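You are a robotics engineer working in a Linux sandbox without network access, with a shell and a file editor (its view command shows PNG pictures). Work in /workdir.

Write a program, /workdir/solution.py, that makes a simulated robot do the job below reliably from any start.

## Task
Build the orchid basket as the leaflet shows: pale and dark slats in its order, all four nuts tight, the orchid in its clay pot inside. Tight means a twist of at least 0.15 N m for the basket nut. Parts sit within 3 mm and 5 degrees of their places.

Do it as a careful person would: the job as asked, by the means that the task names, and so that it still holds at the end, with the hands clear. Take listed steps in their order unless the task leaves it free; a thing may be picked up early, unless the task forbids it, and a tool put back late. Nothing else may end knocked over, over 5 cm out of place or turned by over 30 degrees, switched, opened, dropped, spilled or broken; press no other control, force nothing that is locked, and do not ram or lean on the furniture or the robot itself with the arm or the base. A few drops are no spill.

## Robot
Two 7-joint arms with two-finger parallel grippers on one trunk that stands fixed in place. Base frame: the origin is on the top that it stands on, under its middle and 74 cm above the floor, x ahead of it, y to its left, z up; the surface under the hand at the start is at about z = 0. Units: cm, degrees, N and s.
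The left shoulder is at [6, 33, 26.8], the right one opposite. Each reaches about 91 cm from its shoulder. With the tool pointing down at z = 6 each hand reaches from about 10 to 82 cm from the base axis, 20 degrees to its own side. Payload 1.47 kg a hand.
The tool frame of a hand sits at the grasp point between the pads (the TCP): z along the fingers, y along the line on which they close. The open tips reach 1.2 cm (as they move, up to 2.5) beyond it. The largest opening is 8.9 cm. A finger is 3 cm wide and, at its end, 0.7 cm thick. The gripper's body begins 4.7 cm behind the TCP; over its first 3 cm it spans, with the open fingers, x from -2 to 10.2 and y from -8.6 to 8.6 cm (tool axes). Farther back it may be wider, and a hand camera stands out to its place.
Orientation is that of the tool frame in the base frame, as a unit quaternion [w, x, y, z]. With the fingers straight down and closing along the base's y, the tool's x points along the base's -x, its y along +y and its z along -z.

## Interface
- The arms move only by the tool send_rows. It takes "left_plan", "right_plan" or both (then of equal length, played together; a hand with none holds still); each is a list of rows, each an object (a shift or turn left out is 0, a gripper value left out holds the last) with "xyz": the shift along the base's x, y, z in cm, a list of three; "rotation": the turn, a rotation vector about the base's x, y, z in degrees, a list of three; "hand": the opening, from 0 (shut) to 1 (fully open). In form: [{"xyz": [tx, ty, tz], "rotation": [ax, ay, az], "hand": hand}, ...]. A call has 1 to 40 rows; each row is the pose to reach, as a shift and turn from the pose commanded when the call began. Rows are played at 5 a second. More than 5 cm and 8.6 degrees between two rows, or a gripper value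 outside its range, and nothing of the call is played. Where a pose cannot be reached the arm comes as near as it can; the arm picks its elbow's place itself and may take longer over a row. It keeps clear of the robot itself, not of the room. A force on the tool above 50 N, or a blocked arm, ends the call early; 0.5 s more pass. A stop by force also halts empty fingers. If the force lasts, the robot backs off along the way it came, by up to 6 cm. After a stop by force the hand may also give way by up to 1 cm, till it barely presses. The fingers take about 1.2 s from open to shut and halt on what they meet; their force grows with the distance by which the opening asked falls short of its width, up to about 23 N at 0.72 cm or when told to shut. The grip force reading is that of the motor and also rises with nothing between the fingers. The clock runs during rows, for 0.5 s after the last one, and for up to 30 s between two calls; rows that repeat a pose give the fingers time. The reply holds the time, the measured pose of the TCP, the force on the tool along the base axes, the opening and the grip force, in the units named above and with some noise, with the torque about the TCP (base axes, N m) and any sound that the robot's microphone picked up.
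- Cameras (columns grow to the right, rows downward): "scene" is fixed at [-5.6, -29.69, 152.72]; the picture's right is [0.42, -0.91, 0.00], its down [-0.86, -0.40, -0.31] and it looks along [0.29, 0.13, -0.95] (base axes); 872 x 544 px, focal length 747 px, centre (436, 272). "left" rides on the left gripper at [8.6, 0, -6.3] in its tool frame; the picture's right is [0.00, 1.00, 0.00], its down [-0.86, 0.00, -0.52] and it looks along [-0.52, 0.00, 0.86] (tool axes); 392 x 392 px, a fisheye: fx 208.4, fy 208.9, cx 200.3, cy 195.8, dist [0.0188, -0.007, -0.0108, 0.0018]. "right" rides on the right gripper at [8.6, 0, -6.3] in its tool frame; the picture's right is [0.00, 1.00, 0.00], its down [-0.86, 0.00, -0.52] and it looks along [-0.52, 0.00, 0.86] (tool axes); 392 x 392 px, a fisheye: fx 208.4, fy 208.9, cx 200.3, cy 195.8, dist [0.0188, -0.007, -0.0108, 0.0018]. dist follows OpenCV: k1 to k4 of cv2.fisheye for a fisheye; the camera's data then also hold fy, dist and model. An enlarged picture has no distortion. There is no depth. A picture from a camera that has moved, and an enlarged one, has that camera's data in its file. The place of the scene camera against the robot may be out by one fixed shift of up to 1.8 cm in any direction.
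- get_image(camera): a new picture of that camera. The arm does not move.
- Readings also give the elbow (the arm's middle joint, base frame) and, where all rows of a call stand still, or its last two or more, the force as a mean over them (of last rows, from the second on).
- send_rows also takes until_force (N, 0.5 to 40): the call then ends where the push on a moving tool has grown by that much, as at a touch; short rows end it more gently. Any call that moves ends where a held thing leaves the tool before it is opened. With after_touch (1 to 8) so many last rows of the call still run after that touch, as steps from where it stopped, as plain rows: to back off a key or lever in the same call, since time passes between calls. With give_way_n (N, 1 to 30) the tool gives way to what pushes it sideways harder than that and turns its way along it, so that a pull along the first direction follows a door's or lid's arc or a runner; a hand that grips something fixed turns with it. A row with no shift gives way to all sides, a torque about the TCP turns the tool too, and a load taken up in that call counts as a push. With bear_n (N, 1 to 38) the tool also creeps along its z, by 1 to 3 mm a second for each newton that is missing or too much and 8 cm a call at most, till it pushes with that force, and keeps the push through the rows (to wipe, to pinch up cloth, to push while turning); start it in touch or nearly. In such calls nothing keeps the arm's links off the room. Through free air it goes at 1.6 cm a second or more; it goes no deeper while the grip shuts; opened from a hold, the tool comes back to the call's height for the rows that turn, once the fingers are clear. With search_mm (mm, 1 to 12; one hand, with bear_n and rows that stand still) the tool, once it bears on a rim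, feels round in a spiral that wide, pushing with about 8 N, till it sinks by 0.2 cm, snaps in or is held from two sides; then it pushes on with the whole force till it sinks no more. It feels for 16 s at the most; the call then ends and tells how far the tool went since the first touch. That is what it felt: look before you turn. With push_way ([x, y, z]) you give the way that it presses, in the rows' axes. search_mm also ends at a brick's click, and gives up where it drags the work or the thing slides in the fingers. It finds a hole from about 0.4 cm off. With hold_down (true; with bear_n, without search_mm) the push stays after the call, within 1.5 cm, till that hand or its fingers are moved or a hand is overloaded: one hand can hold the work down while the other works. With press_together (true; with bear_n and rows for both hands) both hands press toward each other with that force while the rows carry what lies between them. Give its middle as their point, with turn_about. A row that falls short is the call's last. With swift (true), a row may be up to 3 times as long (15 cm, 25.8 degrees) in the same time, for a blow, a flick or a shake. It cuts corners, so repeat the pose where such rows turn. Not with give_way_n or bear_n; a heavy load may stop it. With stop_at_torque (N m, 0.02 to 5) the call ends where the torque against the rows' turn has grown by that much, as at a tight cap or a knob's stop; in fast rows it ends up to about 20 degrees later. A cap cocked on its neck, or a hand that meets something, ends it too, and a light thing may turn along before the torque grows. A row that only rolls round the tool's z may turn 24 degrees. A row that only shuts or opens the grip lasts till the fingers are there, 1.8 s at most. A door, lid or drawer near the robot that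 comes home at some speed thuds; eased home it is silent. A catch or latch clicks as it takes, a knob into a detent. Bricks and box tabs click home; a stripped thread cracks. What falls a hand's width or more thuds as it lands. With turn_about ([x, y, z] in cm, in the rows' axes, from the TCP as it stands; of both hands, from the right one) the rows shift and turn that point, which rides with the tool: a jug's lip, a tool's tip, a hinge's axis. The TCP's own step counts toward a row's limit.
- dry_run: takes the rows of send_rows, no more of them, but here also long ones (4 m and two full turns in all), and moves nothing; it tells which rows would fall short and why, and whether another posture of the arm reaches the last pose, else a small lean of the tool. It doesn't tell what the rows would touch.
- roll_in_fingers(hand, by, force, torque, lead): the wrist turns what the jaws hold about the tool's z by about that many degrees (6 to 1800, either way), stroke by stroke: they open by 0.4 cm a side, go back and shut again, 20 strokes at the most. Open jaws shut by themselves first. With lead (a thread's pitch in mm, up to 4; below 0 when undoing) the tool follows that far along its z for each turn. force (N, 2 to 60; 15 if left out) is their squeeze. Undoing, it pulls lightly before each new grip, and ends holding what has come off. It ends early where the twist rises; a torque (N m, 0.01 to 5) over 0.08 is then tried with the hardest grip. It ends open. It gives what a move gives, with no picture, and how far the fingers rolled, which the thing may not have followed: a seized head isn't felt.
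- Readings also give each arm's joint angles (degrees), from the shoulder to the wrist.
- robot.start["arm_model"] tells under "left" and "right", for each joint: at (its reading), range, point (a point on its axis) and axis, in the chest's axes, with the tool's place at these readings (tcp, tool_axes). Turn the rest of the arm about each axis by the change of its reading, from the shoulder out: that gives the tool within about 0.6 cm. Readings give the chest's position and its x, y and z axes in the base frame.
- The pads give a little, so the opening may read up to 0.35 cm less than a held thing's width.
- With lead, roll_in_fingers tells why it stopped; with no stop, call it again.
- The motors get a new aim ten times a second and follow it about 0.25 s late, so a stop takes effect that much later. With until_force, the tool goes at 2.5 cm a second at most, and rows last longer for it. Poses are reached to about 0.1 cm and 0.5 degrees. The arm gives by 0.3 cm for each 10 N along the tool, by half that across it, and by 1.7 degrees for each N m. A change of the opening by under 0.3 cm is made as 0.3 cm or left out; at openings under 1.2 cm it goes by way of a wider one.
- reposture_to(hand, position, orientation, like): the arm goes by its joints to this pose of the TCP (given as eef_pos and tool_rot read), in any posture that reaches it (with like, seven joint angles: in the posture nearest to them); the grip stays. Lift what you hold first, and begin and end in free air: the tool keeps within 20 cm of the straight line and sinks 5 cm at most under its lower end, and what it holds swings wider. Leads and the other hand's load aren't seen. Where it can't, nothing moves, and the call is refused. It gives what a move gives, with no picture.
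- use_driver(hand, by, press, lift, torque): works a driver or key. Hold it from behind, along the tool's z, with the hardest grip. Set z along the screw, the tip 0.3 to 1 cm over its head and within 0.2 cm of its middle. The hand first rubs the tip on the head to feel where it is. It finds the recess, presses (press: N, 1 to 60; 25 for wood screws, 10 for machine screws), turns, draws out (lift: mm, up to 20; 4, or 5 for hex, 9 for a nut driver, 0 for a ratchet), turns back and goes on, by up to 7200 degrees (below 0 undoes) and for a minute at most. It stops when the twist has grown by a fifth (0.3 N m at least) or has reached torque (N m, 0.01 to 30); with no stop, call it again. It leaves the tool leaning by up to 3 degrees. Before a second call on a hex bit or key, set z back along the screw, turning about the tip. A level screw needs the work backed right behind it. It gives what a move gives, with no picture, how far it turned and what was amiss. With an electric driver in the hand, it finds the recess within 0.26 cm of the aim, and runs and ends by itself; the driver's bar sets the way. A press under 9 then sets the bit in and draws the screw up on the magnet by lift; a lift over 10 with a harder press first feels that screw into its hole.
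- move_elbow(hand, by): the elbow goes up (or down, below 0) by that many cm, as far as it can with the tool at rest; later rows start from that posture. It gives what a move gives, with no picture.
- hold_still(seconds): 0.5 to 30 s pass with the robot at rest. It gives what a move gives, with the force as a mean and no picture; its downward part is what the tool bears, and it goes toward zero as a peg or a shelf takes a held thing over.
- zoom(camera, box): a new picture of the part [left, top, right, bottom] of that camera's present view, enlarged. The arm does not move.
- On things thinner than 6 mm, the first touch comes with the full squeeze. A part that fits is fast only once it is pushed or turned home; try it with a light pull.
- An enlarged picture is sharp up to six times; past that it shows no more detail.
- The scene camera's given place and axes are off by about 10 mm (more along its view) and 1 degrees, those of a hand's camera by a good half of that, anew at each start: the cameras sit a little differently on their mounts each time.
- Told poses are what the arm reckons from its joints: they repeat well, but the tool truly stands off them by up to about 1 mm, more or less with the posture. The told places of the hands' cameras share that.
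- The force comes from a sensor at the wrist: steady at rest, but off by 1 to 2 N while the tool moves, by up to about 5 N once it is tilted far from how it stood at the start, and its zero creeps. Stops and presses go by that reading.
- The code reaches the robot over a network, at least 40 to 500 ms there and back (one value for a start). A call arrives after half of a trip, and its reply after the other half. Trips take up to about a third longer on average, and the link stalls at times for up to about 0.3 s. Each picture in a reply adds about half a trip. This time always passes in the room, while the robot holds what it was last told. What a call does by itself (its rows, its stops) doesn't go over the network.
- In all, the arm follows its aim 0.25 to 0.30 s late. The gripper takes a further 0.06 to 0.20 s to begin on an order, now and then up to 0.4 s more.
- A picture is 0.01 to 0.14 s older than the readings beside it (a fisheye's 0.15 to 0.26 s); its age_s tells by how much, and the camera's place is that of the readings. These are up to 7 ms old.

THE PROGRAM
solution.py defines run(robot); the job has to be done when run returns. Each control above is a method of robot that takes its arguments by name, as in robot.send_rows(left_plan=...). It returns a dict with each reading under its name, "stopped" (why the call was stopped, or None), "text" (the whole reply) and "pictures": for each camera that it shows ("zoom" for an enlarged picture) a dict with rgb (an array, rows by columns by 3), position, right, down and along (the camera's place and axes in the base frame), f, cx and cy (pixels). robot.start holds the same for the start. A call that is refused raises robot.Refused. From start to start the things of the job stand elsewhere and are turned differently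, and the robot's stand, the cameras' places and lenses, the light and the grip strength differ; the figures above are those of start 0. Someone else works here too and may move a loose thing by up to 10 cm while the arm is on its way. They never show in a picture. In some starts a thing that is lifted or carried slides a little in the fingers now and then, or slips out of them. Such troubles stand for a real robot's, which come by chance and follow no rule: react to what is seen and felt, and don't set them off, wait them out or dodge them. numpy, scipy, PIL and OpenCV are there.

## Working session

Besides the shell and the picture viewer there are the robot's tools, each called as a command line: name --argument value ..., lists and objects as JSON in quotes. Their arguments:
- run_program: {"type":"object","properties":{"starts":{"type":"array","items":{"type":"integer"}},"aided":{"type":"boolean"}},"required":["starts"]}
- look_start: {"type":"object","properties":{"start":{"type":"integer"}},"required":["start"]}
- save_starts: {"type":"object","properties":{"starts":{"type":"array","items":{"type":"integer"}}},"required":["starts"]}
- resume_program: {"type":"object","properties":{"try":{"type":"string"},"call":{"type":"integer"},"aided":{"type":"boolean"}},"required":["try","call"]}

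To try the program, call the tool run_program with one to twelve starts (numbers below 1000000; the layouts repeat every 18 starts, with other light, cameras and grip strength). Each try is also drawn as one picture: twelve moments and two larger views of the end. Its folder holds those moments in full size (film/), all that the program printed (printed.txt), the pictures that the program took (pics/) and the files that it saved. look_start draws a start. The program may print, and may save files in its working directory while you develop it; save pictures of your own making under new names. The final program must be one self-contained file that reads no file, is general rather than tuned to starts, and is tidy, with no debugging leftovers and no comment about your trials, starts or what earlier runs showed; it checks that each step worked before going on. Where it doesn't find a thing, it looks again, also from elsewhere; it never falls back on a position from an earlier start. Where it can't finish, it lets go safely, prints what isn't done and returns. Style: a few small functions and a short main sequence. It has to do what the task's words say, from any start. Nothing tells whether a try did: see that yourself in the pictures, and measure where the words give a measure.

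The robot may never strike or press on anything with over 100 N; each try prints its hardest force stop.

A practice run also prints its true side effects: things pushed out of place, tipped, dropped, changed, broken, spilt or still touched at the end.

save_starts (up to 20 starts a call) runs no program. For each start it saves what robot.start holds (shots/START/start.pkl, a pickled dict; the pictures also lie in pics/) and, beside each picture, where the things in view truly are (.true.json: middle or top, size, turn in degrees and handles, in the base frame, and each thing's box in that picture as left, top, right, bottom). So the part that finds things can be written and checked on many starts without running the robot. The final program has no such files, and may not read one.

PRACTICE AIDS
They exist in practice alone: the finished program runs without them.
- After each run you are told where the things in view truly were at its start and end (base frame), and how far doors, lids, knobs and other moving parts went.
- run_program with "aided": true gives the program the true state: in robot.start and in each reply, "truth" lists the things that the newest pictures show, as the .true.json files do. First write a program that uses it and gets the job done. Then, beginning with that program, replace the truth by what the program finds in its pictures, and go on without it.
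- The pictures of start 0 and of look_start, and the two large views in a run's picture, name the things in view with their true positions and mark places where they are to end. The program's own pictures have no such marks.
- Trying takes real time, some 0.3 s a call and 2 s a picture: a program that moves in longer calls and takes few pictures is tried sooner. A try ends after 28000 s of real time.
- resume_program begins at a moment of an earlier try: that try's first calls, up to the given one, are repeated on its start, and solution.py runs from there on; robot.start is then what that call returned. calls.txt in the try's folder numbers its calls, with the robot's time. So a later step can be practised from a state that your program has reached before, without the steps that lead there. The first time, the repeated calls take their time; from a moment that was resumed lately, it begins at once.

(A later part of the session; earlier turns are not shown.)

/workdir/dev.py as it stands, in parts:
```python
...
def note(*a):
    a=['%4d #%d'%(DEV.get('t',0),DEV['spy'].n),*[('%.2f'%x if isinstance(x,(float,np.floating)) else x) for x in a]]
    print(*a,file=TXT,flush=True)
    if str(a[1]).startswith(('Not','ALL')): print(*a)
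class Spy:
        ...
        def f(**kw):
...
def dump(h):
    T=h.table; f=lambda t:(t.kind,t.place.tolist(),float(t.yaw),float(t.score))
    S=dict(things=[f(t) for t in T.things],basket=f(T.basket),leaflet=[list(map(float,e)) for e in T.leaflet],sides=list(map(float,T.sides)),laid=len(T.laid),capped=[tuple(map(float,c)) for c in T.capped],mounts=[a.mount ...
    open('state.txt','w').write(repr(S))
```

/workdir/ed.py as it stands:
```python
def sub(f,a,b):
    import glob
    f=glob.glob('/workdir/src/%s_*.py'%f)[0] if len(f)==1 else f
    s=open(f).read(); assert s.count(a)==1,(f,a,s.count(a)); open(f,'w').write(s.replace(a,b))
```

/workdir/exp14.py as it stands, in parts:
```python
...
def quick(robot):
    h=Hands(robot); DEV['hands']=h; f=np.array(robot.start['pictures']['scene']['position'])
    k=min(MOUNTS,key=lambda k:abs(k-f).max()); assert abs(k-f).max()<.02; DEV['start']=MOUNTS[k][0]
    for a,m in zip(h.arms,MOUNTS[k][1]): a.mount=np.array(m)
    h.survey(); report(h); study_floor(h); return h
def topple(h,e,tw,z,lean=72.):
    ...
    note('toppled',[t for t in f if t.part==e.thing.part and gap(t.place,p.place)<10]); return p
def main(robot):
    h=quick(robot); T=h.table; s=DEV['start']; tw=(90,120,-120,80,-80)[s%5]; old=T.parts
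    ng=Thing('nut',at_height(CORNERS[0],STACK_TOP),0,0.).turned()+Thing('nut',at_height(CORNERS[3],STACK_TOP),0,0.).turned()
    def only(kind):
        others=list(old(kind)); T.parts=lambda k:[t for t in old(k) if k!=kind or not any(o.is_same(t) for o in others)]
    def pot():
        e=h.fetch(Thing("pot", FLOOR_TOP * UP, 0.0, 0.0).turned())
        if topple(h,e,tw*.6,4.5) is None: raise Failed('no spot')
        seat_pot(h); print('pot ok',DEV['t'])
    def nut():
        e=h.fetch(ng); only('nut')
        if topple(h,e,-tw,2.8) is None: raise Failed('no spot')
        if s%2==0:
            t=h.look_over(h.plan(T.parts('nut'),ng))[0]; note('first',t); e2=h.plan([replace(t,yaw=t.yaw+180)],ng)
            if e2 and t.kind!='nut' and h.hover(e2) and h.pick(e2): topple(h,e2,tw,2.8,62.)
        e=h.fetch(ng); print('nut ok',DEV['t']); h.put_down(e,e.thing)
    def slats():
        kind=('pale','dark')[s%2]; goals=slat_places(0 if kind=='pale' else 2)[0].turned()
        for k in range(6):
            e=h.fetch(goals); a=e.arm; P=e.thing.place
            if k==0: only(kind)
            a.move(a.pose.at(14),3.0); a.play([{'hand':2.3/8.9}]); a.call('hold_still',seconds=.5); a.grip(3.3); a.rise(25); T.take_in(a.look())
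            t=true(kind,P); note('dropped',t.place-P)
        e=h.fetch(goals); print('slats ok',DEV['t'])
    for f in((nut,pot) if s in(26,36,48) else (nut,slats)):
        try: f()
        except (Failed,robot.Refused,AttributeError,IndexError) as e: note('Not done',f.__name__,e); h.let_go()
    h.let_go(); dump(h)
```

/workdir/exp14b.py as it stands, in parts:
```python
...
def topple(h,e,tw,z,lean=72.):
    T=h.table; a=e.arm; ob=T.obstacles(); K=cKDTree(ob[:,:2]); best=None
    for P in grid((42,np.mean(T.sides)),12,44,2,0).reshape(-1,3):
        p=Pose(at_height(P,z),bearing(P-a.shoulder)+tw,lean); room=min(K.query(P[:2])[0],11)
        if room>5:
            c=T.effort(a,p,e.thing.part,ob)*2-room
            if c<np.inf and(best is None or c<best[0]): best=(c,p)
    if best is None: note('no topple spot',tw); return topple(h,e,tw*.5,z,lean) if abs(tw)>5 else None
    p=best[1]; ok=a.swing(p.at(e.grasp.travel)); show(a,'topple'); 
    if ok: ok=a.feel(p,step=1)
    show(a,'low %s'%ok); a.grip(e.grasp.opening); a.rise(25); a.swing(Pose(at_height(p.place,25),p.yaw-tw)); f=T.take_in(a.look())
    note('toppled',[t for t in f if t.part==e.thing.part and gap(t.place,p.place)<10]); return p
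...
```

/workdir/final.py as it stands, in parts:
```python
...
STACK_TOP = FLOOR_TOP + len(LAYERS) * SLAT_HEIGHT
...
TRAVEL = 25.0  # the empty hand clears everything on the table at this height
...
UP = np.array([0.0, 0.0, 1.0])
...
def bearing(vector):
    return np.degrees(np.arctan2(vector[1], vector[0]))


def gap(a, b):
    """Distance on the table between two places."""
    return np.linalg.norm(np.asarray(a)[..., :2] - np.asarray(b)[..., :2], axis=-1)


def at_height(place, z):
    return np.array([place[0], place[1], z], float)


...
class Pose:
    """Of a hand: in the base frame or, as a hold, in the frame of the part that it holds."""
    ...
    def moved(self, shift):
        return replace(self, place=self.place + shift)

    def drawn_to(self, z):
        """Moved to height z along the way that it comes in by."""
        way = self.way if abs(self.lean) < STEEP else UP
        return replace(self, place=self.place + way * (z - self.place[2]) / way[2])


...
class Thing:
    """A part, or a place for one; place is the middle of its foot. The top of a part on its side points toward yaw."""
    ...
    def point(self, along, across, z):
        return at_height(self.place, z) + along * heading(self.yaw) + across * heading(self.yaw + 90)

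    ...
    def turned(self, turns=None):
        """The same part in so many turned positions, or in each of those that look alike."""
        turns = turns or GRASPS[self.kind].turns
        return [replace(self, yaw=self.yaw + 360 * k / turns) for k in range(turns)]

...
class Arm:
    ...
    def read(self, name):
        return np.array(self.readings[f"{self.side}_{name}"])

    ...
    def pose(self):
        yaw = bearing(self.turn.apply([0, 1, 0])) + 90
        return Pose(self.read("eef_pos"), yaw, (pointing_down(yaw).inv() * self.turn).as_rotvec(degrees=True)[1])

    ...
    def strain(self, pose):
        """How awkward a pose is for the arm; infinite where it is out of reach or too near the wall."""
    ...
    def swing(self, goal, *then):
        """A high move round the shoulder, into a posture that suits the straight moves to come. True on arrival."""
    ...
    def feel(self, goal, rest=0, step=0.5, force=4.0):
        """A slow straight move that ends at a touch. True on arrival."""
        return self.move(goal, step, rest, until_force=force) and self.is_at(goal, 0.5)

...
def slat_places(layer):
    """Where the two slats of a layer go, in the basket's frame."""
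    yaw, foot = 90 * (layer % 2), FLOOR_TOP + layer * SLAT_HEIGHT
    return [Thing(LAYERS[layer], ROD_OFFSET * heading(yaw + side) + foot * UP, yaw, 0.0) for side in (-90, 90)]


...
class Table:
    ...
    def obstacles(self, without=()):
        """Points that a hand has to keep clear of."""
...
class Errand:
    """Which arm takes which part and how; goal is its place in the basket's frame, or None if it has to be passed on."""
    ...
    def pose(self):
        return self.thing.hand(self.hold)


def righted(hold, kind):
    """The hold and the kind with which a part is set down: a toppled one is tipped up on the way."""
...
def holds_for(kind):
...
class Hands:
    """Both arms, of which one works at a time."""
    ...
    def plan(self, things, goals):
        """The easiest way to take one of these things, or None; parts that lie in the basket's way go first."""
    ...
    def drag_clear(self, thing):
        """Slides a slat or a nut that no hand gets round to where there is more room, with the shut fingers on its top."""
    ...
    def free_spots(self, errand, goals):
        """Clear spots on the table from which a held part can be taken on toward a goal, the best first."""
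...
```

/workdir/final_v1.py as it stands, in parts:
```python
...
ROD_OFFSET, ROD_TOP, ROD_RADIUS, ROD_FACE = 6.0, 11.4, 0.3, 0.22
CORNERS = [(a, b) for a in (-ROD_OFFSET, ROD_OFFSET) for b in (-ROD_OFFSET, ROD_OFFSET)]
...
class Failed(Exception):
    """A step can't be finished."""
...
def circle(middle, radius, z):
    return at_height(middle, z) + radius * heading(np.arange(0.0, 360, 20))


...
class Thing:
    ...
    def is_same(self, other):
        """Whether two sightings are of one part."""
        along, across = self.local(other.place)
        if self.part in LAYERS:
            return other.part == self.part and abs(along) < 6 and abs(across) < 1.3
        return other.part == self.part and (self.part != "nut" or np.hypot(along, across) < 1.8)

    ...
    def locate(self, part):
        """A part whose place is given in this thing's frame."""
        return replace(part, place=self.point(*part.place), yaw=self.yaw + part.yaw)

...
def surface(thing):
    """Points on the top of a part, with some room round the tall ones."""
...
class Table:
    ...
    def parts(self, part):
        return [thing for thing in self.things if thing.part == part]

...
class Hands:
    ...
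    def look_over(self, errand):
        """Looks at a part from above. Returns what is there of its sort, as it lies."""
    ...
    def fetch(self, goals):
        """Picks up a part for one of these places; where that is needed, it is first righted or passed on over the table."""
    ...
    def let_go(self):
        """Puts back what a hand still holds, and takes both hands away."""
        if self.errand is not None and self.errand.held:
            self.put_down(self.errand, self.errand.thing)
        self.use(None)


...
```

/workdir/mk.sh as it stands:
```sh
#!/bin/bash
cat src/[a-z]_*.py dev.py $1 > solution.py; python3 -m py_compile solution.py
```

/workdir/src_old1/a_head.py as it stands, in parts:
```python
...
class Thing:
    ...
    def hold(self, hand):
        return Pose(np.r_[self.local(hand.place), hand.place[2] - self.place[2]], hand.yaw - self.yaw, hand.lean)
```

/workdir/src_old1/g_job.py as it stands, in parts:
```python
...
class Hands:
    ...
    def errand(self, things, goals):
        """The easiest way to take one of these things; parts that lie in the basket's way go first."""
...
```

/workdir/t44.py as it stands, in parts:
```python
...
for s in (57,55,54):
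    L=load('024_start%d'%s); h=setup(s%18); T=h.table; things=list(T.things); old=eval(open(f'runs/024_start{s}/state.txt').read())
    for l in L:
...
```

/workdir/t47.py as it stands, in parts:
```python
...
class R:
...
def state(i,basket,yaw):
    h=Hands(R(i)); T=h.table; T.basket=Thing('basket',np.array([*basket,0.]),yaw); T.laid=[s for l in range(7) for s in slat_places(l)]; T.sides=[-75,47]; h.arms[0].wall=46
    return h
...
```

```bash
cd /workdir && cp -r src src_old8 && python3 - <<'E'
from ed import sub
sub('a','(0.5,), (-15.0,)),','(0.5,), (-15.0, -25.0)),')
sub('a','(0.3,), (-8.0,)),','(0.3,), (-8.0, -22.0)),')
sub('g','''        self.table.missed.append((errand.arm, errand.pose))
        return None
''','''        self.table.missed.append((errand.arm, errand.pose))
        if seen and seen[0].part == "nut":
            self.drag_clear(seen[0])
        return None
''')
sub('g','''            if arm.swing(pose.drawn_to(TRAVEL), pose) and arm.feel(pose) and not arm.feel(pose.moved(-1.2 * UP), step=0.2):
''','''            above = arm.swing(pose.drawn_to(TRAVEL), pose) and arm.feel(pose.moved(UP))
            if above and not arm.feel(pose.moved(-1.2 * UP), step=0.2):
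''')
E
cat ld.py; python3 t47.py
```

```text
import glob,pickle,cv2,numpy as np
def lib():
    g={}; exec(''.join(open(f).read() for f in sorted(glob.glob('src/*.py'))),g); g['note']=print; return g
def load(run):
    run=glob.glob('runs/%s*'%run)[0]
    L=pickle.load(open(run+'/log.pkl','rb'))
    F=[f for f in sorted(glob.glob(run+'/pics/*.png'),key=lambda f:int(f.split('/')[-1].split('_')[0])) if '/000_' not in f]
    k=0
    for l in L:
        import json
        while k<len(F):
            f=F[k]; k+=1
            j=f[:-3]+'json'
            try: J=json.load(open(j))
            except Exception: continue
            if np.allclose(J['position'],l['position'],atol=.03) and abs(J['f']-l['f'])<.5: break
        l['file']=f; l['rgb']=cv2.imread(f)[...,::-1]
    return L
np.set_printoptions(precision=2, suppress=True, linewidth=170)
def at(L,*ns): return [min(L,key=lambda l:abs(l['n']-n)) for n in ns]
def draw(v,P=None,s=2,crop=None,g=1.0):
    im=cv2.resize((255*(v.rgb[...,::-1]/255)**g).astype(np.uint8),None,fx=s,fy=s,interpolation=cv2.INTER_CUBIC)
    if P is not None:
        for q in v.pixel(P).reshape(-1,2): cv2.circle(im,tuple(np.round((q+.5)*s-.5).astype(int).tolist()),1,(0,0,255),-1)
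    if crop: im=im[int(crop[1]*s):int(crop[3]*s),int(crop[0]*s):int(crop[2]*s)]
    return im
   lies 0.707611 0.91541886 [-0.32 -0.21  0.  ] -145.0
Thing(kind='nut on its side', place=array([ 39.94, -28.77,   0.  ]), yaw=575.0, score=np.float32(0.91541886)) (np.float64(11.39301716337019), np.float64(-12.52860305627469)) Errand(cost=np.float64(40.323870682959935), arm=<Arm object at 0x7f0a94856850>, thing=Thing(kind='nut on its side', place=array([ 39.94, -28.77,   0.  ]), yaw=575.0, score=np.float32(0.91541886)), hold=Pose(place=array([1.35, 0.  , 3.16]), yaw=0, lean=-25.0), goal=None)
   lies 0.7740635 0.91415286 [-0.03 -0.3   0.  ] -145.0
Thing(kind='nut on its side', place=array([ 39.83, -28.8 ,   0.  ]), yaw=575.0, score=np.float32(0.91415286)) (np.float64(11.282294443840689), np.float64(-12.55110942151358)) Errand(cost=np.float64(40.062693862536214), arm=<Arm object at 0x7f0a94856850>, thing=Thing(kind='nut on its side', place=array([ 39.83, -28.8 ,   0.  ]), yaw=575.0, score=np.float32(0.91415286)), hold=Pose(place=array([1.35, 0.  , 3.16]), yaw=0, lean=-25.0), goal=None)
   lies 0.7434442 0.89886826 [-0.19 -0.05  0.  ] -140.0
Thing(kind='nut on its side', place=array([ 39.93, -28.71,   0.  ]), yaw=220.0, score=np.float32(0.89886826)) (np.float64(11.389929462589073), np.float64(-12.47193908063359)) Errand(cost=np.float64(29.18609504268884), arm=<Arm object at 0x7f0a94856850>, thing=Thing(kind='nut on its side', place=array([ 39.93, -28.71,   0.  ]), yaw=220.0, score=np.float32(0.89886826)), hold=Pose(place=array([1.35, 0.  , 3.16]), yaw=0, lean=-25.0), goal=None)
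-35 0 clear 1.0 [inf, np.float64(4.4)] | -35 90 clear 3.1 [inf, np.float64(1.0)] | -35 180 clear 1.4 [inf, np.float64(1.1)] | -35 270 clear -3.4 [inf, inf] | 
-25 0 clear 0.4 [inf, np.float64(6.3)] | -25 90 clear 3.7 [inf, np.float64(0.6)] | -25 180 clear 1.0 [inf, np.float64(1.2)] | -25 270 clear -2.3 [inf, inf] | 
-15 0 clear -0.1 [inf, inf] | -15 90 clear 3.2 [inf, np.float64(0.4)] | -15 180 clear 0.4 [inf, np.float64(2.4)] | -15 270 clear -2.3 [inf, inf] | 
0 0 clear -0.3 [inf, inf] | 0 90 clear 0.9 [inf, np.float64(1.5)] | 0 180 clear -0.3 [inf, inf] | 0 270 clear -2.0 [inf, inf] | 
15 0 clear 0.4 [inf, np.float64(18.0)] | 15 90 clear -1.6 [inf, inf] | 15 180 clear -0.1 [inf, inf] | 15 270 clear -0.9 [inf, inf] | 
25 0 clear 1.0 [inf, np.float64(22.6)] | 25 90 clear -2.3 [inf, inf] | 25 180 clear 0.4 [inf, np.float64(3.2)] | 25 270 clear 1.1 [inf, np.float64(2.2)] | 
35 0 clear 1.4 [inf, np.float64(28.0)] | 35 90 clear -3.4 [inf, inf] | 35 180 clear 1.0 [inf, np.float64(1.8)] | 35 270 clear 3.1 [inf, np.float64(2.5)] | 
```

```bash
cd /workdir && cat > t48.py <<'E'
from t47 import *
import sys,ast,glob
rng=np.random.default_rng(0)
def from_state(run):
    S=ast.literal_eval(open(run+'/state.txt').read()); s=int(run.split('start')[1])
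    h=Hands(R(s%18)); T=h.table; mk=lambda t:Thing(t[0],np.array(t[1]),t[2],t[3])
    T.basket=mk(S['basket']); T.sides=S['sides']; h.arms[0].wall=T.sides[1]-1; T.leaflet=[np.array(e) for e in S['leaflet']]
    T.laid=[s for l in range(7) for s in slat_places(l)]; T.things=[mk(t) for t in S['things'] if t[0]=='orchid']; return h
class Stop(Exception): pass
for run in sorted(glob.glob('runs/026_*'))[:12:2]:
    h=from_state(run); T=h.table; goals=Thing('nut',at_height((6,6),STACK_TOP),0,0.).turned()+Thing('nut',at_height((-6,-6),STACK_TOP),0,0.).turned()
    out=[]
    for k in range(14):
        d=rng.uniform(1.3,9); side=rng.integers(4)*90; al=rng.uniform(-10,10)
        P=Thing('',T.basket.place,T.basket.yaw+side).point(8+d,al,0)
        if min(gap(T.obstacles(),P))<1.3 or P[0]<10: continue
        t=Thing('nut on its side',P,rng.uniform(0,360))
        e=h.plan([t],goals)
        out.append('%.1f:%s'%(d,'ok%d'%e.hold.lean if e else ('NO' if h.plan([replace(t,kind='nut')],goals) else 'NO(standing too)')))
    print(run,T.basket.place[:2],out,flush=True)
E
time python3 t48.py
```

```text
runs/026_start73 [ 26.13 -16.73] ['6.2:NO', '7.6:NO', '6.9:NO(standing too)', '1.3:NO(standing too)', '6.9:NO', '3.6:ok-15', '2.3:NO', '4.3:NO(standing too)', '6.6:NO', '2.3:NO(standing too)', '3.7:NO', '4.1:ok-15', '5.9:NO', '3.0:NO']
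runs/026_start76 [ 21.2  -12.16] ['8.0:ok-15', '2.5:ok-15', '1.7:NO(standing too)', '2.0:NO', '2.8:NO', '2.1:NO', '8.7:NO', '6.1:NO(standing too)', '7.1:NO', '6.8:NO(standing too)', '6.9:ok-15', '8.0:ok-15']
runs/026_start79 [31.01 23.99] ['2.4:ok-15', '5.0:NO', '8.4:NO', '8.5:NO(standing too)', '6.0:ok-15', '7.1:NO', '1.8:NO(standing too)', '4.6:NO', '3.3:NO', '2.3:NO', '5.6:NO', '4.5:NO', '8.7:ok-15', '7.8:NO(standing too)']
runs/026_start81 [ 35.66 -12.1 ] ['8.3:NO', '7.7:ok-15', '1.9:NO', '8.6:ok-15', '1.8:ok-15', '8.8:ok-15', '3.4:NO', '4.0:ok-25', '2.7:NO', '8.7:ok-15', '7.9:ok-15', '6.8:ok-15', '8.3:NO', '5.4:NO']
runs/026_start83 [ 35.15 -19.09] ['8.9:ok-15', '8.8:NO', '2.7:ok-15', '5.9:NO', '5.1:NO', '1.8:NO', '4.3:ok-15', '7.2:ok-15', '1.9:NO', '5.1:NO', '3.7:NO', '7.4:NO', '2.8:NO', '2.7:NO']
runs/026_start86 [ 35.72 -12.66] ['5.0:NO', '8.3:ok-15', '4.2:ok-15', '5.0:NO', '2.0:NO', '3.8:NO', '4.1:NO', '4.4:NO', '7.9:NO', '8.9:ok-15', '8.8:ok-15', '8.3:NO', '6.7:NO', '2.0:NO']
real	0m12.349s
user	0m12.435s
sys	0m0.056s
```

```bash
cd /workdir && python3 - <<'E'
s=open('exp14.py').read()
head=s[:s.index('def main(robot):')]
open('exp19.py','w').write(head+'''def main(robot):
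    h=quick(robot); T=h.table; s=DEV['start']; old=T.parts; real=T.obstacles; rng=np.random.default_rng(s); V=[np.zeros((0,3))]
    ng=Thing('nut',at_height(CORNERS[0],STACK_TOP),0,0.).turned()+Thing('nut',at_height(CORNERS[3],STACK_TOP),0,0.).turned()
    T.obstacles=lambda without=():np.r_[real(without),V[0]] if T.basket not in without else real(without)
    def stack(b): return np.concatenate([surface(b.locate(q))+.2*UP for l in (0,1,5,6) for q in slat_places(l)]+[circle(b.point(*c,0),1.0,ROD_TOP+1) for c in CORNERS])
    e=h.fetch(ng); others=list(old('nut')); T.parts=lambda k:[t for t in old(k) if k!='nut' or not any(o.is_same(t) for o in others)]
    for k in range(3):
        V[0]=np.zeros((0,3))
        if topple(h,e,rng.uniform(-90,90),2.8) is None: raise Failed('no spot')
        t=h.look_over(h.plan(T.parts('nut'),ng))[0]; note('first',t)
        for n in range(200):
            d=rng.uniform(2,6); f=Thing('',t.place,rng.uniform(0,360)); b=Thing('basket',f.point(8+d,rng.uniform(-8,8),0),f.yaw); V[0]=stack(b)
            p=h.plan([t],ng)
            if (p is None if k!=1 else p and p.hold.lean<-20): break
        note('VIRTUAL',n,'gap',d,b,p and p.hold); t0=DEV['t']
        try: e=h.fetch(ng); print(s,k,'nut ok',round(DEV['t']-t0))
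        except Failed as x: print(s,k,'FAILED',x); h.let_go(); V[0]=np.zeros((0,3)); e=h.fetch(ng)
    h.let_go(); dump(h)
''')
E
./mk.sh exp19.py
```

```text
(no output)
```

run_program --starts '[26,36,37,40,43,48]' --aided true

```text
start 26: the program crashed; ended at 149 s after 64 calls; force stops 0; side effects: ob nut2 is still touched; picture: runs/031_start26/film.png
truly, at the start (base frame, cm): basket floor middle [18.5, -11.9, 5.7], turned -92.0 degrees; clay pot middle [43.8, 6.7, 3.8], turned -90.0 degrees; orchid middle [45.1, 19.9, 10.5], turned -81.0 degrees; pale basket slat middle [25.2, 1.1, 0.6], turned -9.0 degrees; pale basket slat middle [30.1, 6.6, 0.6], turned 2.0 degrees; pale basket slat middle [26.2, 11.3, 0.6], turned -3.0 degrees; pale basket slat middle [19.7, 36.4, 0.6], turned -10.0 degrees; dark basket slat middle [36.3, -17.3, 0.6], turned -4.0 degrees; dark basket slat middle [32.4, -27.5, 0.6], turned 155.0 degrees; dark basket slat middle [46.8, -51.6, 0.6], turned -162.0 degrees; dark basket slat middle [31.6, -40.1, 0.6], turned 18.0 degrees; pale basket slat middle [29.3, 19.7, 0.6], turned 11.0 degrees; pale basket slat middle [28.1, 25.6, 0.6], turned 4.0 degrees; pale basket slat middle [24.6, -51.9, 0.6], turned -1.0 degrees; pale basket slat middle [24.3, -65.5, 0.6], turned -34.0 degrees; dark basket slat middle [28.0, -46.5, 0.6], turned 3.0 degrees
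truly, at the end (base frame, cm): basket floor middle [18.5, -11.9, 5.7], turned -92.0 degrees; clay pot middle [43.8, 6.7, 3.8], turned -90.0 degrees; orchid middle [45.1, 19.9, 10.5], turned -81.0 degrees; pale basket slat middle [25.2, 1.1, 0.6], turned -9.0 degrees; pale basket slat middle [30.1, 6.6, 0.6], turned 2.0 degrees; pale basket slat middle [26.2, 11.3, 0.6], turned -3.0 degrees; pale basket slat middle [19.7, 36.4, 0.6], turned -10.0 degrees; dark basket slat middle [36.3, -17.3, 0.6], turned -4.0 degrees; dark basket slat middle [32.4, -27.5, 0.6], turned 155.0 degrees; dark basket slat middle [46.8, -51.6, 0.6], turned -162.0 degrees; dark basket slat middle [31.6, -40.1, 0.6], turned 18.0 degrees; pale basket slat middle [29.3, 19.7, 0.6], turned 11.0 degrees; pale basket slat middle [28.1, 25.6, 0.6], turned 4.0 degrees; pale basket slat middle [24.6, -51.9, 0.6], turned -1.0 degrees; pale basket slat middle [24.3, -65.5, 0.6], turned -34.0 degrees; dark basket slat middle [28.0, -46.5, 0.6], turned 3.0 degrees
max elbow y 40.72 side 48.86245805482382 cpu 39 {'reposture_to': 99, 'get_image': 0, 'zoom': 0, 'send_rows': 49}
Traceback (most recent call last):
  File "solution.py", line 1635, in run
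    try: (globals().get('main') or _run)(robot)
         ~~~~~~~~~~~~~~~~~~~~~~~~~~~~~~~^^^^^^^
  File "solution.py", line 1669, in main
    if topple(h,e,rng.uniform(-90,90),2.8) is None: raise Failed('no spot')
                                                    ^^^^^^^^^^^^^^^^^^^^^^^
<run_path>.Failed: no spot

start 36: the program crashed; ended at 111 s after 47 calls; force stops 0; side effects: ob nut3 is still touched; picture: runs/031_start36/film.png
truly, at the start (base frame, cm): basket floor middle [36.0, -13.0, 5.7], turned -90.0 degrees; clay pot middle [44.6, 3.3, 3.8], turned -12.0 degrees; orchid middle [53.6, 20.1, 10.5], turned -62.0 degrees; pale basket slat middle [23.9, 0.2, 0.6], turned -13.0 degrees; pale basket slat middle [29.7, 7.2, 0.6], turned -3.0 degrees; pale basket slat middle [31.7, 13.2, 0.6], turned -178.0 degrees; pale basket slat middle [22.6, 37.9, 0.6], turned -85.0 degrees; dark basket slat middle [26.3, -26.7, 0.6], turned 2.0 degrees; dark basket slat middle [49.1, -15.1, 0.6], turned 96.0 degrees; dark basket slat middle [21.8, -37.8, 0.6], turned 30.0 degrees; dark basket slat middle [34.0, -65.4, 0.6], turned -147.0 degrees; pale basket slat middle [33.6, 18.9, 0.6], turned 3.0 degrees; pale basket slat middle [35.4, 25.3, 0.6], turned -6.0 degrees; pale basket slat middle [58.0, -45.5, 0.6], turned -65.0 degrees; pale basket slat middle [34.2, -57.3, 0.6], turned 1.0 degrees; dark basket slat middle [40.7, -42.6, 0.6], turned -60.0 degrees
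truly, at the end (base frame, cm): basket floor middle [36.0, -13.0, 5.7], turned -90.0 degrees; clay pot middle [44.6, 3.3, 3.8], turned -12.0 degrees; orchid middle [53.6, 20.1, 10.5], turned -62.0 degrees; pale basket slat middle [23.9, 0.2, 0.6], turned -13.0 degrees; pale basket slat middle [29.7, 7.2, 0.6], turned -3.0 degrees; pale basket slat middle [31.7, 13.2, 0.6], turned -178.0 degrees; pale basket slat middle [22.6, 37.9, 0.6], turned -85.0 degrees; dark basket slat middle [26.3, -26.7, 0.6], turned 2.0 degrees; dark basket slat middle [49.1, -15.1, 0.6], turned 96.0 degrees; dark basket slat middle [21.8, -37.8, 0.6], turned 30.0 degrees; dark basket slat middle [34.0, -65.4, 0.6], turned -147.0 degrees; pale basket slat middle [33.6, 18.9, 0.6], turned 3.0 degrees; pale basket slat middle [35.4, 25.3, 0.6], turned -6.0 degrees; pale basket slat middle [58.0, -45.5, 0.6], turned -65.0 degrees; pale basket slat middle [34.2, -57.3, 0.6], turned 1.0 degrees; dark basket slat middle [40.7, -42.6, 0.6], turned -60.0 degrees
max elbow y 38.81 side 48.676147457154464 cpu 33 {'reposture_to': 84, 'get_image': 0, 'zoom': 0, 'send_rows': 26}
Traceback (most recent call last):
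  File "solution.py", line 1635, in run
    try: (globals().get('main') or _run)(robot)
         ~~~~~~~~~~~~~~~~~~~~~~~~~~~~~~~^^^^^^^
  File "solution.py", line 1669, in main
    if topple(h,e,rng.uniform(-90,90),2.8) is None: raise Failed('no spot')
                                                    ^^^^^^^^^^^^^^^^^^^^^^^
<run_path>.Failed: no spot

start 37: the program crashed; ended at 110 s after 52 calls; force stops 0; side effects: ob nut0 is still touched; picture: runs/031_start37/film.png
truly, at the start (base frame, cm): basket floor middle [26.9, -17.0, 5.7], turned 14.0 degrees; clay pot middle [51.9, 3.7, 3.8], turned 79.0 degrees; orchid middle [49.2, 17.7, 10.5], turned -92.0 degrees; pale basket slat middle [36.7, -3.6, 0.6], turned -1.0 degrees; pale basket slat middle [35.3, 1.8, 0.6], turned 2.0 degrees; pale basket slat middle [47.6, -9.8, 0.6], turned 1.0 degrees; pale basket slat middle [45.6, 35.9, 0.6], turned 163.0 degrees; dark basket slat middle [30.2, -29.7, 0.6], turned 0.0 degrees; dark basket slat middle [28.5, -36.7, 0.6], turned 11.0 degrees; dark basket slat middle [34.1, -45.4, 0.6], turned 5.0 degrees; dark basket slat middle [53.1, -32.7, 0.6], turned 105.0 degrees; pale basket slat middle [38.4, 29.2, 0.6], turned 7.0 degrees; pale basket slat middle [26.6, 19.1, 0.6], turned 1.0 degrees; pale basket slat middle [16.7, -64.7, 0.6], turned -125.0 degrees; pale basket slat middle [37.1, -68.5, 0.6], turned 143.0 degrees; dark basket slat middle [42.2, -53.4, 0.6], turned 9.0 degrees
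truly, at the end (base frame, cm): basket floor middle [26.9, -17.0, 5.7], turned 14.0 degrees; clay pot middle [51.9, 3.7, 3.8], turned 79.0 degrees; orchid middle [49.2, 17.7, 10.5], turned -92.0 degrees; pale basket slat middle [36.7, -3.6, 0.6], turned -1.0 degrees; pale basket slat middle [35.3, 1.8, 0.6], turned 2.0 degrees; pale basket slat middle [47.6, -9.8, 0.6], turned 1.0 degrees; pale basket slat middle [45.6, 35.9, 0.6], turned 163.0 degrees; dark basket slat middle [30.2, -29.7, 0.6], turned 0.0 degrees; dark basket slat middle [28.5, -36.7, 0.6], turned 11.0 degrees; dark basket slat middle [34.1, -45.4, 0.6], turned 5.0 degrees; dark basket slat middle [53.1, -32.7, 0.6], turned 105.0 degrees; pale basket slat middle [38.4, 29.2, 0.6], turned 7.0 degrees; pale basket slat middle [26.6, 19.1, 0.6], turned 1.0 degrees; pale basket slat middle [16.7, -64.7, 0.6], turned -125.0 degrees; pale basket slat middle [37.1, -68.5, 0.6], turned 143.0 degrees; dark basket slat middle [42.2, -53.4, 0.6], turned 9.0 degrees
max elbow y 30.19 side 43.836748663238836 cpu 34 {'reposture_to': 83, 'get_image': 0, 'zoom': 0, 'send_rows': 26}
Traceback (most recent call last):
  File "solution.py", line 1635, in run
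    try: (globals().get('main') or _run)(robot)
         ~~~~~~~~~~~~~~~~~~~~~~~~~~~~~~~^^^^^^^
  File "solution.py", line 1669, in main
    if topple(h,e,rng.uniform(-90,90),2.8) is None: raise Failed('no spot')
                                                    ^^^^^^^^^^^^^^^^^^^^^^^
<run_path>.Failed: no spot

start 40: the program crashed; ended at 113 s after 52 calls; force stops 0; side effects: ob nut2 is still touched; picture: runs/031_start40/film.png
truly, at the start (base frame, cm): basket floor middle [19.0, -15.7, 5.7], turned 119.0 degrees; clay pot middle [43.8, 3.1, 3.8], turned 56.0 degrees; orchid middle [44.9, 16.7, 10.5], turned -109.0 degrees; pale basket slat middle [29.8, 0.2, 0.6], turned 7.0 degrees; pale basket slat middle [28.9, 7.1, 0.6], turned 2.0 degrees; pale basket slat middle [25.8, 11.9, 0.6], turned 1.0 degrees; pale basket slat middle [21.7, 16.2, 0.6], turned -5.0 degrees; dark basket slat middle [37.5, -20.8, 0.6], turned -95.0 degrees; dark basket slat middle [28.4, -35.8, 0.6], turned -3.0 degrees; dark basket slat middle [49.0, -35.7, 0.6], turned 178.0 degrees; dark basket slat middle [22.1, -41.4, 0.6], turned -1.0 degrees; pale basket slat middle [18.3, 22.3, 0.6], turned -2.0 degrees; pale basket slat middle [24.2, 35.6, 0.6], turned 150.0 degrees; pale basket slat middle [33.5, -51.8, 0.6], turned 3.0 degrees; pale basket slat middle [22.1, -60.8, 0.6], turned 168.0 degrees; dark basket slat middle [30.0, -46.0, 0.6], turned -6.0 degrees
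truly, at the end (base frame, cm): basket floor middle [19.0, -15.7, 5.7], turned 119.0 degrees; clay pot middle [43.8, 3.1, 3.8], turned 56.0 degrees; orchid middle [44.9, 16.7, 10.5], turned -109.0 degrees; pale basket slat middle [29.8, 0.2, 0.6], turned 7.0 degrees; pale basket slat middle [28.9, 7.1, 0.6], turned 2.0 degrees; pale basket slat middle [25.8, 11.9, 0.6], turned 1.0 degrees; pale basket slat middle [21.7, 16.2, 0.6], turned -5.0 degrees; dark basket slat middle [37.5, -20.8, 0.6], turned -95.0 degrees; dark basket slat middle [28.4, -35.8, 0.6], turned -3.0 degrees; dark basket slat middle [49.0, -35.7, 0.6], turned 178.0 degrees; dark basket slat middle [22.1, -41.4, 0.6], turned -1.0 degrees; pale basket slat middle [18.3, 22.3, 0.6], turned -2.0 degrees; pale basket slat middle [24.2, 35.6, 0.6], turned 150.0 degrees; pale basket slat middle [33.5, -51.8, 0.6], turned 3.0 degrees; pale basket slat middle [22.1, -60.8, 0.6], turned 168.0 degrees; dark basket slat middle [30.0, -46.0, 0.6], turned -6.0 degrees
max elbow y 35.9 side 48.65393748025447 cpu 33 {'reposture_to': 87, 'get_image': 0, 'zoom': 0, 'send_rows': 25}
Traceback (most recent call last):
  File "solution.py", line 1635, in run
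    try: (globals().get('main') or _run)(robot)
         ~~~~~~~~~~~~~~~~~~~~~~~~~~~~~~~^^^^^^^
  File "solution.py", line 1669, in main
    if topple(h,e,rng.uniform(-90,90),2.8) is None: raise Failed('no spot')
                                                    ^^^^^^^^^^^^^^^^^^^^^^^
<run_path>.Failed: no spot

start 43: the program crashed; ended at 108 s after 53 calls; force stops 0; side effects: ob nut0 is still touched; picture: runs/031_start43/film.png
truly, at the start (base frame, cm): basket floor middle [31.5, 23.4, 5.7], turned 106.0 degrees; clay pot middle [30.1, 44.0, 3.8], turned 173.0 degrees; orchid middle [45.0, 53.5, 10.5], turned -90.0 degrees; pale basket slat middle [20.4, 37.4, 0.6], turned 4.0 degrees; pale basket slat middle [57.4, 56.9, 0.6], turned -67.0 degrees; pale basket slat middle [49.0, 33.1, 0.6], turned 89.0 degrees; pale basket slat middle [26.6, 51.0, 0.6], turned 1.0 degrees; dark basket slat middle [25.9, 8.4, 0.6], turned -10.0 degrees; dark basket slat middle [23.9, 2.7, 0.6], turned -2.0 degrees; dark basket slat middle [29.0, -2.0, 0.6], turned -1.0 degrees; dark basket slat middle [29.0, -7.0, 0.6], turned 1.0 degrees; pale basket slat middle [32.4, 74.1, 0.6], turned 156.0 degrees; pale basket slat middle [30.6, 61.3, 0.6], turned 152.0 degrees; pale basket slat middle [35.0, -14.2, 0.6], turned 162.0 degrees; pale basket slat middle [37.3, -30.9, 0.6], turned -160.0 degrees; dark basket slat middle [12.3, -12.2, 0.6], turned 0.0 degrees
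truly, at the end (base frame, cm): basket floor middle [31.5, 23.4, 5.7], turned 106.0 degrees; clay pot middle [30.1, 44.0, 3.8], turned 173.0 degrees; orchid middle [45.0, 53.5, 10.5], turned -90.0 degrees; pale basket slat middle [20.4, 37.4, 0.6], turned 4.0 degrees; pale basket slat middle [57.4, 56.9, 0.6], turned -67.0 degrees; pale basket slat middle [49.0, 33.1, 0.6], turned 89.0 degrees; pale basket slat middle [26.6, 51.0, 0.6], turned 1.0 degrees; dark basket slat middle [25.9, 8.4, 0.6], turned -10.0 degrees; dark basket slat middle [23.9, 2.7, 0.6], turned -2.0 degrees; dark basket slat middle [29.0, -2.0, 0.6], turned -1.0 degrees; dark basket slat middle [29.0, -7.0, 0.6], turned 1.0 degrees; pale basket slat middle [32.4, 74.1, 0.6], turned 156.0 degrees; pale basket slat middle [30.6, 61.3, 0.6], turned 152.0 degrees; pale basket slat middle [35.0, -14.2, 0.6], turned 162.0 degrees; pale basket slat middle [37.3, -30.9, 0.6], turned -160.0 degrees; dark basket slat middle [12.3, -12.2, 0.6], turned 0.0 degrees
max elbow y 41.39 side 83.84368878377612 cpu 39 {'reposture_to': 87, 'get_image': 0, 'zoom': 0, 'send_rows': 21}
Traceback (most recent call last):
  File "solution.py", line 1635, in run
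    try: (globals().get('main') or _run)(robot)
         ~~~~~~~~~~~~~~~~~~~~~~~~~~~~~~~^^^^^^^
  File "solution.py", line 1669, in main
    if topple(h,e,rng.uniform(-90,90),2.8) is None: raise Failed('no spot')
                                                    ^^^^^^^^^^^^^^^^^^^^^^^
<run_path>.Failed: no spot

start 48: the program crashed; ended at 131 s after 62 calls; force stops 0; side effects: ob nut1 is still touched; picture: runs/031_start48/film.png
truly, at the start (base frame, cm): basket floor middle [28.2, -10.7, 5.7], turned -90.0 degrees; clay pot middle [50.1, 14.2, 3.8], turned 69.0 degrees; orchid middle [48.8, 28.0, 10.5], turned -75.0 degrees; pale basket slat middle [27.9, 11.6, 0.6], turned 4.0 degrees; pale basket slat middle [21.1, 3.6, 0.6], turned -5.0 degrees; pale basket slat middle [32.5, 22.8, 0.6], turned -30.0 degrees; pale basket slat middle [30.1, 49.3, 0.6], turned -175.0 degrees; dark basket slat middle [41.1, -10.1, 0.6], turned 80.0 degrees; dark basket slat middle [33.9, -23.1, 0.6], turned 3.0 degrees; dark basket slat middle [47.1, -26.2, 0.6], turned 93.0 degrees; dark basket slat middle [25.6, -29.2, 0.6], turned 5.0 degrees; pale basket slat middle [30.8, 30.5, 0.6], turned -1.0 degrees; pale basket slat middle [23.8, 37.9, 0.6], turned 16.0 degrees; pale basket slat middle [55.3, -35.2, 0.6], turned -120.0 degrees; pale basket slat middle [39.3, -43.2, 0.6], turned -171.0 degrees; dark basket slat middle [19.9, -37.8, 0.6], turned 165.0 degrees
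truly, at the end (base frame, cm): basket floor middle [28.2, -10.7, 5.7], turned -90.0 degrees; clay pot middle [50.1, 14.2, 3.8], turned 69.0 degrees; orchid middle [48.8, 28.0, 10.5], turned -75.0 degrees; pale basket slat middle [27.9, 11.6, 0.6], turned 4.0 degrees; pale basket slat middle [21.1, 3.6, 0.6], turned -5.0 degrees; pale basket slat middle [32.5, 22.8, 0.6], turned -30.0 degrees; pale basket slat middle [30.1, 49.3, 0.6], turned -175.0 degrees; dark basket slat middle [41.1, -10.1, 0.6], turned 80.0 degrees; dark basket slat middle [33.9, -23.1, 0.6], turned 3.0 degrees; dark basket slat middle [47.1, -26.2, 0.6], turned 93.0 degrees; dark basket slat middle [25.6, -29.2, 0.6], turned 5.0 degrees; pale basket slat middle [30.8, 30.5, 0.6], turned -1.0 degrees; pale basket slat middle [23.8, 37.9, 0.6], turned 16.0 degrees; pale basket slat middle [55.3, -35.2, 0.6], turned -120.0 degrees; pale basket slat middle [39.3, -43.8, 0.6], turned -175.0 degrees; dark basket slat middle [19.9, -37.8, 0.6], turned 165.0 degrees
max elbow y 37.39 side 58.98671014663553 cpu 40 {'reposture_to': 82, 'get_image': 0, 'zoom': 0, 'send_rows': 49}
Traceback (most recent call last):
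  File "solution.py", line 1635, in run
    try: (globals().get('main') or _run)(robot)
         ~~~~~~~~~~~~~~~~~~~~~~~~~~~~~~~^^^^^^^
  File "solution.py", line 1669, in main
    if topple(h,e,rng.uniform(-90,90),2.8) is None: raise Failed('no spot')
                                                    ^^^^^^^^^^^^^^^^^^^^^^^
<run_path>.Failed: no spot
```

```bash
cd /workdir && cat > t49.py <<'E'
from t47 import *
import ast,glob
def from_state(run):
    S=ast.literal_eval(open(run+'/state.txt').read()); s=int(run.split('start')[1])
    h=Hands(R(s%18)); T=h.table; mk=lambda t:Thing(t[0],np.array(t[1]),t[2],t[3])
    T.basket=mk(S['basket']); T.sides=S['sides']; h.arms[0].wall=T.sides[1]-1; T.leaflet=[np.array(e) for e in S['leaflet']]
    T.laid=[s for l in range(7) for s in slat_places(l)]; T.things=[mk(t) for t in S['things'] if t[0]=='orchid']; return h
h=from_state('runs/026_start73'); a=h.arms[1]
for tw in range(-180,181,30):
    P=np.array([45,-45,2.8]); print(tw,round(a.strain(Pose(P,bearing(P-a.shoulder)+tw,72.)),1),end=' | ')
print()
for run in sorted(glob.glob('runs/026_*')):
    h=from_state(run); T=h.table; out=[]
    goals=Thing('nut',at_height((6,6),STACK_TOP),0,0.).turned()
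    for kind in('nut on its side','nut on its head'):
      for a in h.arms:
        for hold in holds_for(kind):
            hd,k=righted(hold,kind); e=Errand(0,a,Thing(k,np.zeros(3)),hd)
            sp=next(h.free_spots(e,goals),None); out.append('%s %s %d:%s'%(kind[-4:],a.side[0],hold.lean,'-' if sp is None else 'ok'))
    print(run[-7:],out,flush=True)
E
time python3 t49.py; head -20 runs/031_start36/notes.txt | cut -c1-200
```

```text
-180 inf | -150 13.0 | -120 2.0 | -90 1.0 | -60 inf | -30 inf | 0 inf | 30 inf | 60 inf | 90 1.0 | 120 2.0 | 150 13.0 | 180 inf | 
start73 ['side l -15:ok', 'side l -25:ok', 'side r -15:ok', 'side r -25:ok', 'head l -8:ok', 'head l -22:ok', 'head r -8:ok', 'head r -22:ok']
start75 ['side l -15:ok', 'side l -25:ok', 'side r -15:ok', 'side r -25:ok', 'head l -8:ok', 'head l -22:ok', 'head r -8:ok', 'head r -22:ok']
start76 ['side l -15:ok', 'side l -25:ok', 'side r -15:ok', 'side r -25:ok', 'head l -8:ok', 'head l -22:ok', 'head r -8:ok', 'head r -22:ok']
start77 ['side l -15:ok', 'side l -25:ok', 'side r -15:ok', 'side r -25:ok', 'head l -8:ok', 'head l -22:ok', 'head r -8:ok', 'head r -22:ok']
start79 ['side l -15:ok', 'side l -25:ok', 'side r -15:ok', 'side r -25:ok', 'head l -8:ok', 'head l -22:ok', 'head r -8:ok', 'head r -22:ok']
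start80 ['side l -15:ok', 'side l -25:ok', 'side r -15:ok', 'side r -25:ok', 'head l -8:ok', 'head l -22:ok', 'head r -8:ok', 'head r -22:ok']
start81 ['side l -15:ok', 'side l -25:ok', 'side r -15:ok', 'side r -25:ok', 'head l -8:ok', 'head l -22:ok', 'head r -8:ok', 'head r -22:ok']
start82 ['side l -15:ok', 'side l -25:ok', 'side r -15:ok', 'side r -25:ok', 'head l -8:ok', 'head l -22:ok', 'head r -8:ok', 'head r -22:ok']
start83 ['side l -15:ok', 'side l -25:ok', 'side r -15:ok', 'side r -25:ok', 'head l -8:ok', 'head l -22:ok', 'head r -8:ok', 'head r -22:ok']
start84 ['side l -15:ok', 'side l -25:ok', 'side r -15:ok', 'side r -25:ok', 'head l -8:ok', 'head l -22:ok', 'head r -8:ok', 'head r -22:ok']
start86 ['side l -15:ok', 'side l -25:ok', 'side r -15:ok', 'side r -25:ok', 'head l -8:ok', 'head l -22:ok', 'head r -8:ok', 'head r -22:ok']
start88 ['side l -15:ok', 'side l -25:ok', 'side r -15:ok', 'side r -25:ok', 'head l -8:ok', 'head l -22:ok', 'head r -8:ok', 'head r -22:ok']
  74 #30 survey {'pale': 8, 'dark': 6, 'nut': 4, 'pot': 1, 'orchid': 1} sides [-75.2   48.68] leaflet [ 57.75 -31.47] [58.92  8.78] basket (array([ 35.99, -12.86]), 0.0) [('orchid', array([54.48, 18.8
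  80 #33    basket [ 36.09 -13.36] 0.00 0.50
  80 #34    basket [ 35.99 -13.17] -0.27 0.86
  80 #34 grain 5.88 4.98 -0.27
  84 #37    nut nut 0.00 1.00
  97 #40    nut nut 0.02 1.00
 110 #46    pick nut right [ 45.89 -29.75   3.  ] yaw 0.00 tw -4.66 hold 0.00 0.00 cost 20.09 w 2.44 True 
 110 #46 no topple spot -57.49
 110 #46 no topple spot -28.74
 110 #46 no topple spot -14.37
 110 #46 no topple spot -7.19
 110 #46 no topple spot -3.59
real	0m39.202s
user	0m39.127s
sys	0m0.088s
```

```bash
cd /workdir && python3 - <<'E'
from ed import sub
sub('exp19.py',"if topple(h,e,rng.uniform(-90,90),2.8) is None: raise Failed('no spot')","if not any(topple(h,e,sg*tw,2.8) for tw in (rng.uniform(92,115),90,120) for sg in ((1,-1) if (s+k)%2 else (-1,1))): print('no spot'); break")
sub('exp19.py',"note('no topple spot',tw); return topple(h,e,tw*.5,z,lean) if abs(tw)>5 else None","note('no topple spot',tw); return None")
sub('exp19.py',"t=h.look_over(h.plan(T.parts('nut'),ng))[0]; note('first',t)","""p=h.plan(T.parts('nut'),ng); f=p and h.look_over(p)
        if not f: print(s,k,'not seen',T.parts('nut')); e=h.fetch(ng); continue
        t=f[0]; note('first',t)""")
E
./mk.sh exp19.py
```

```text
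(no output)
```

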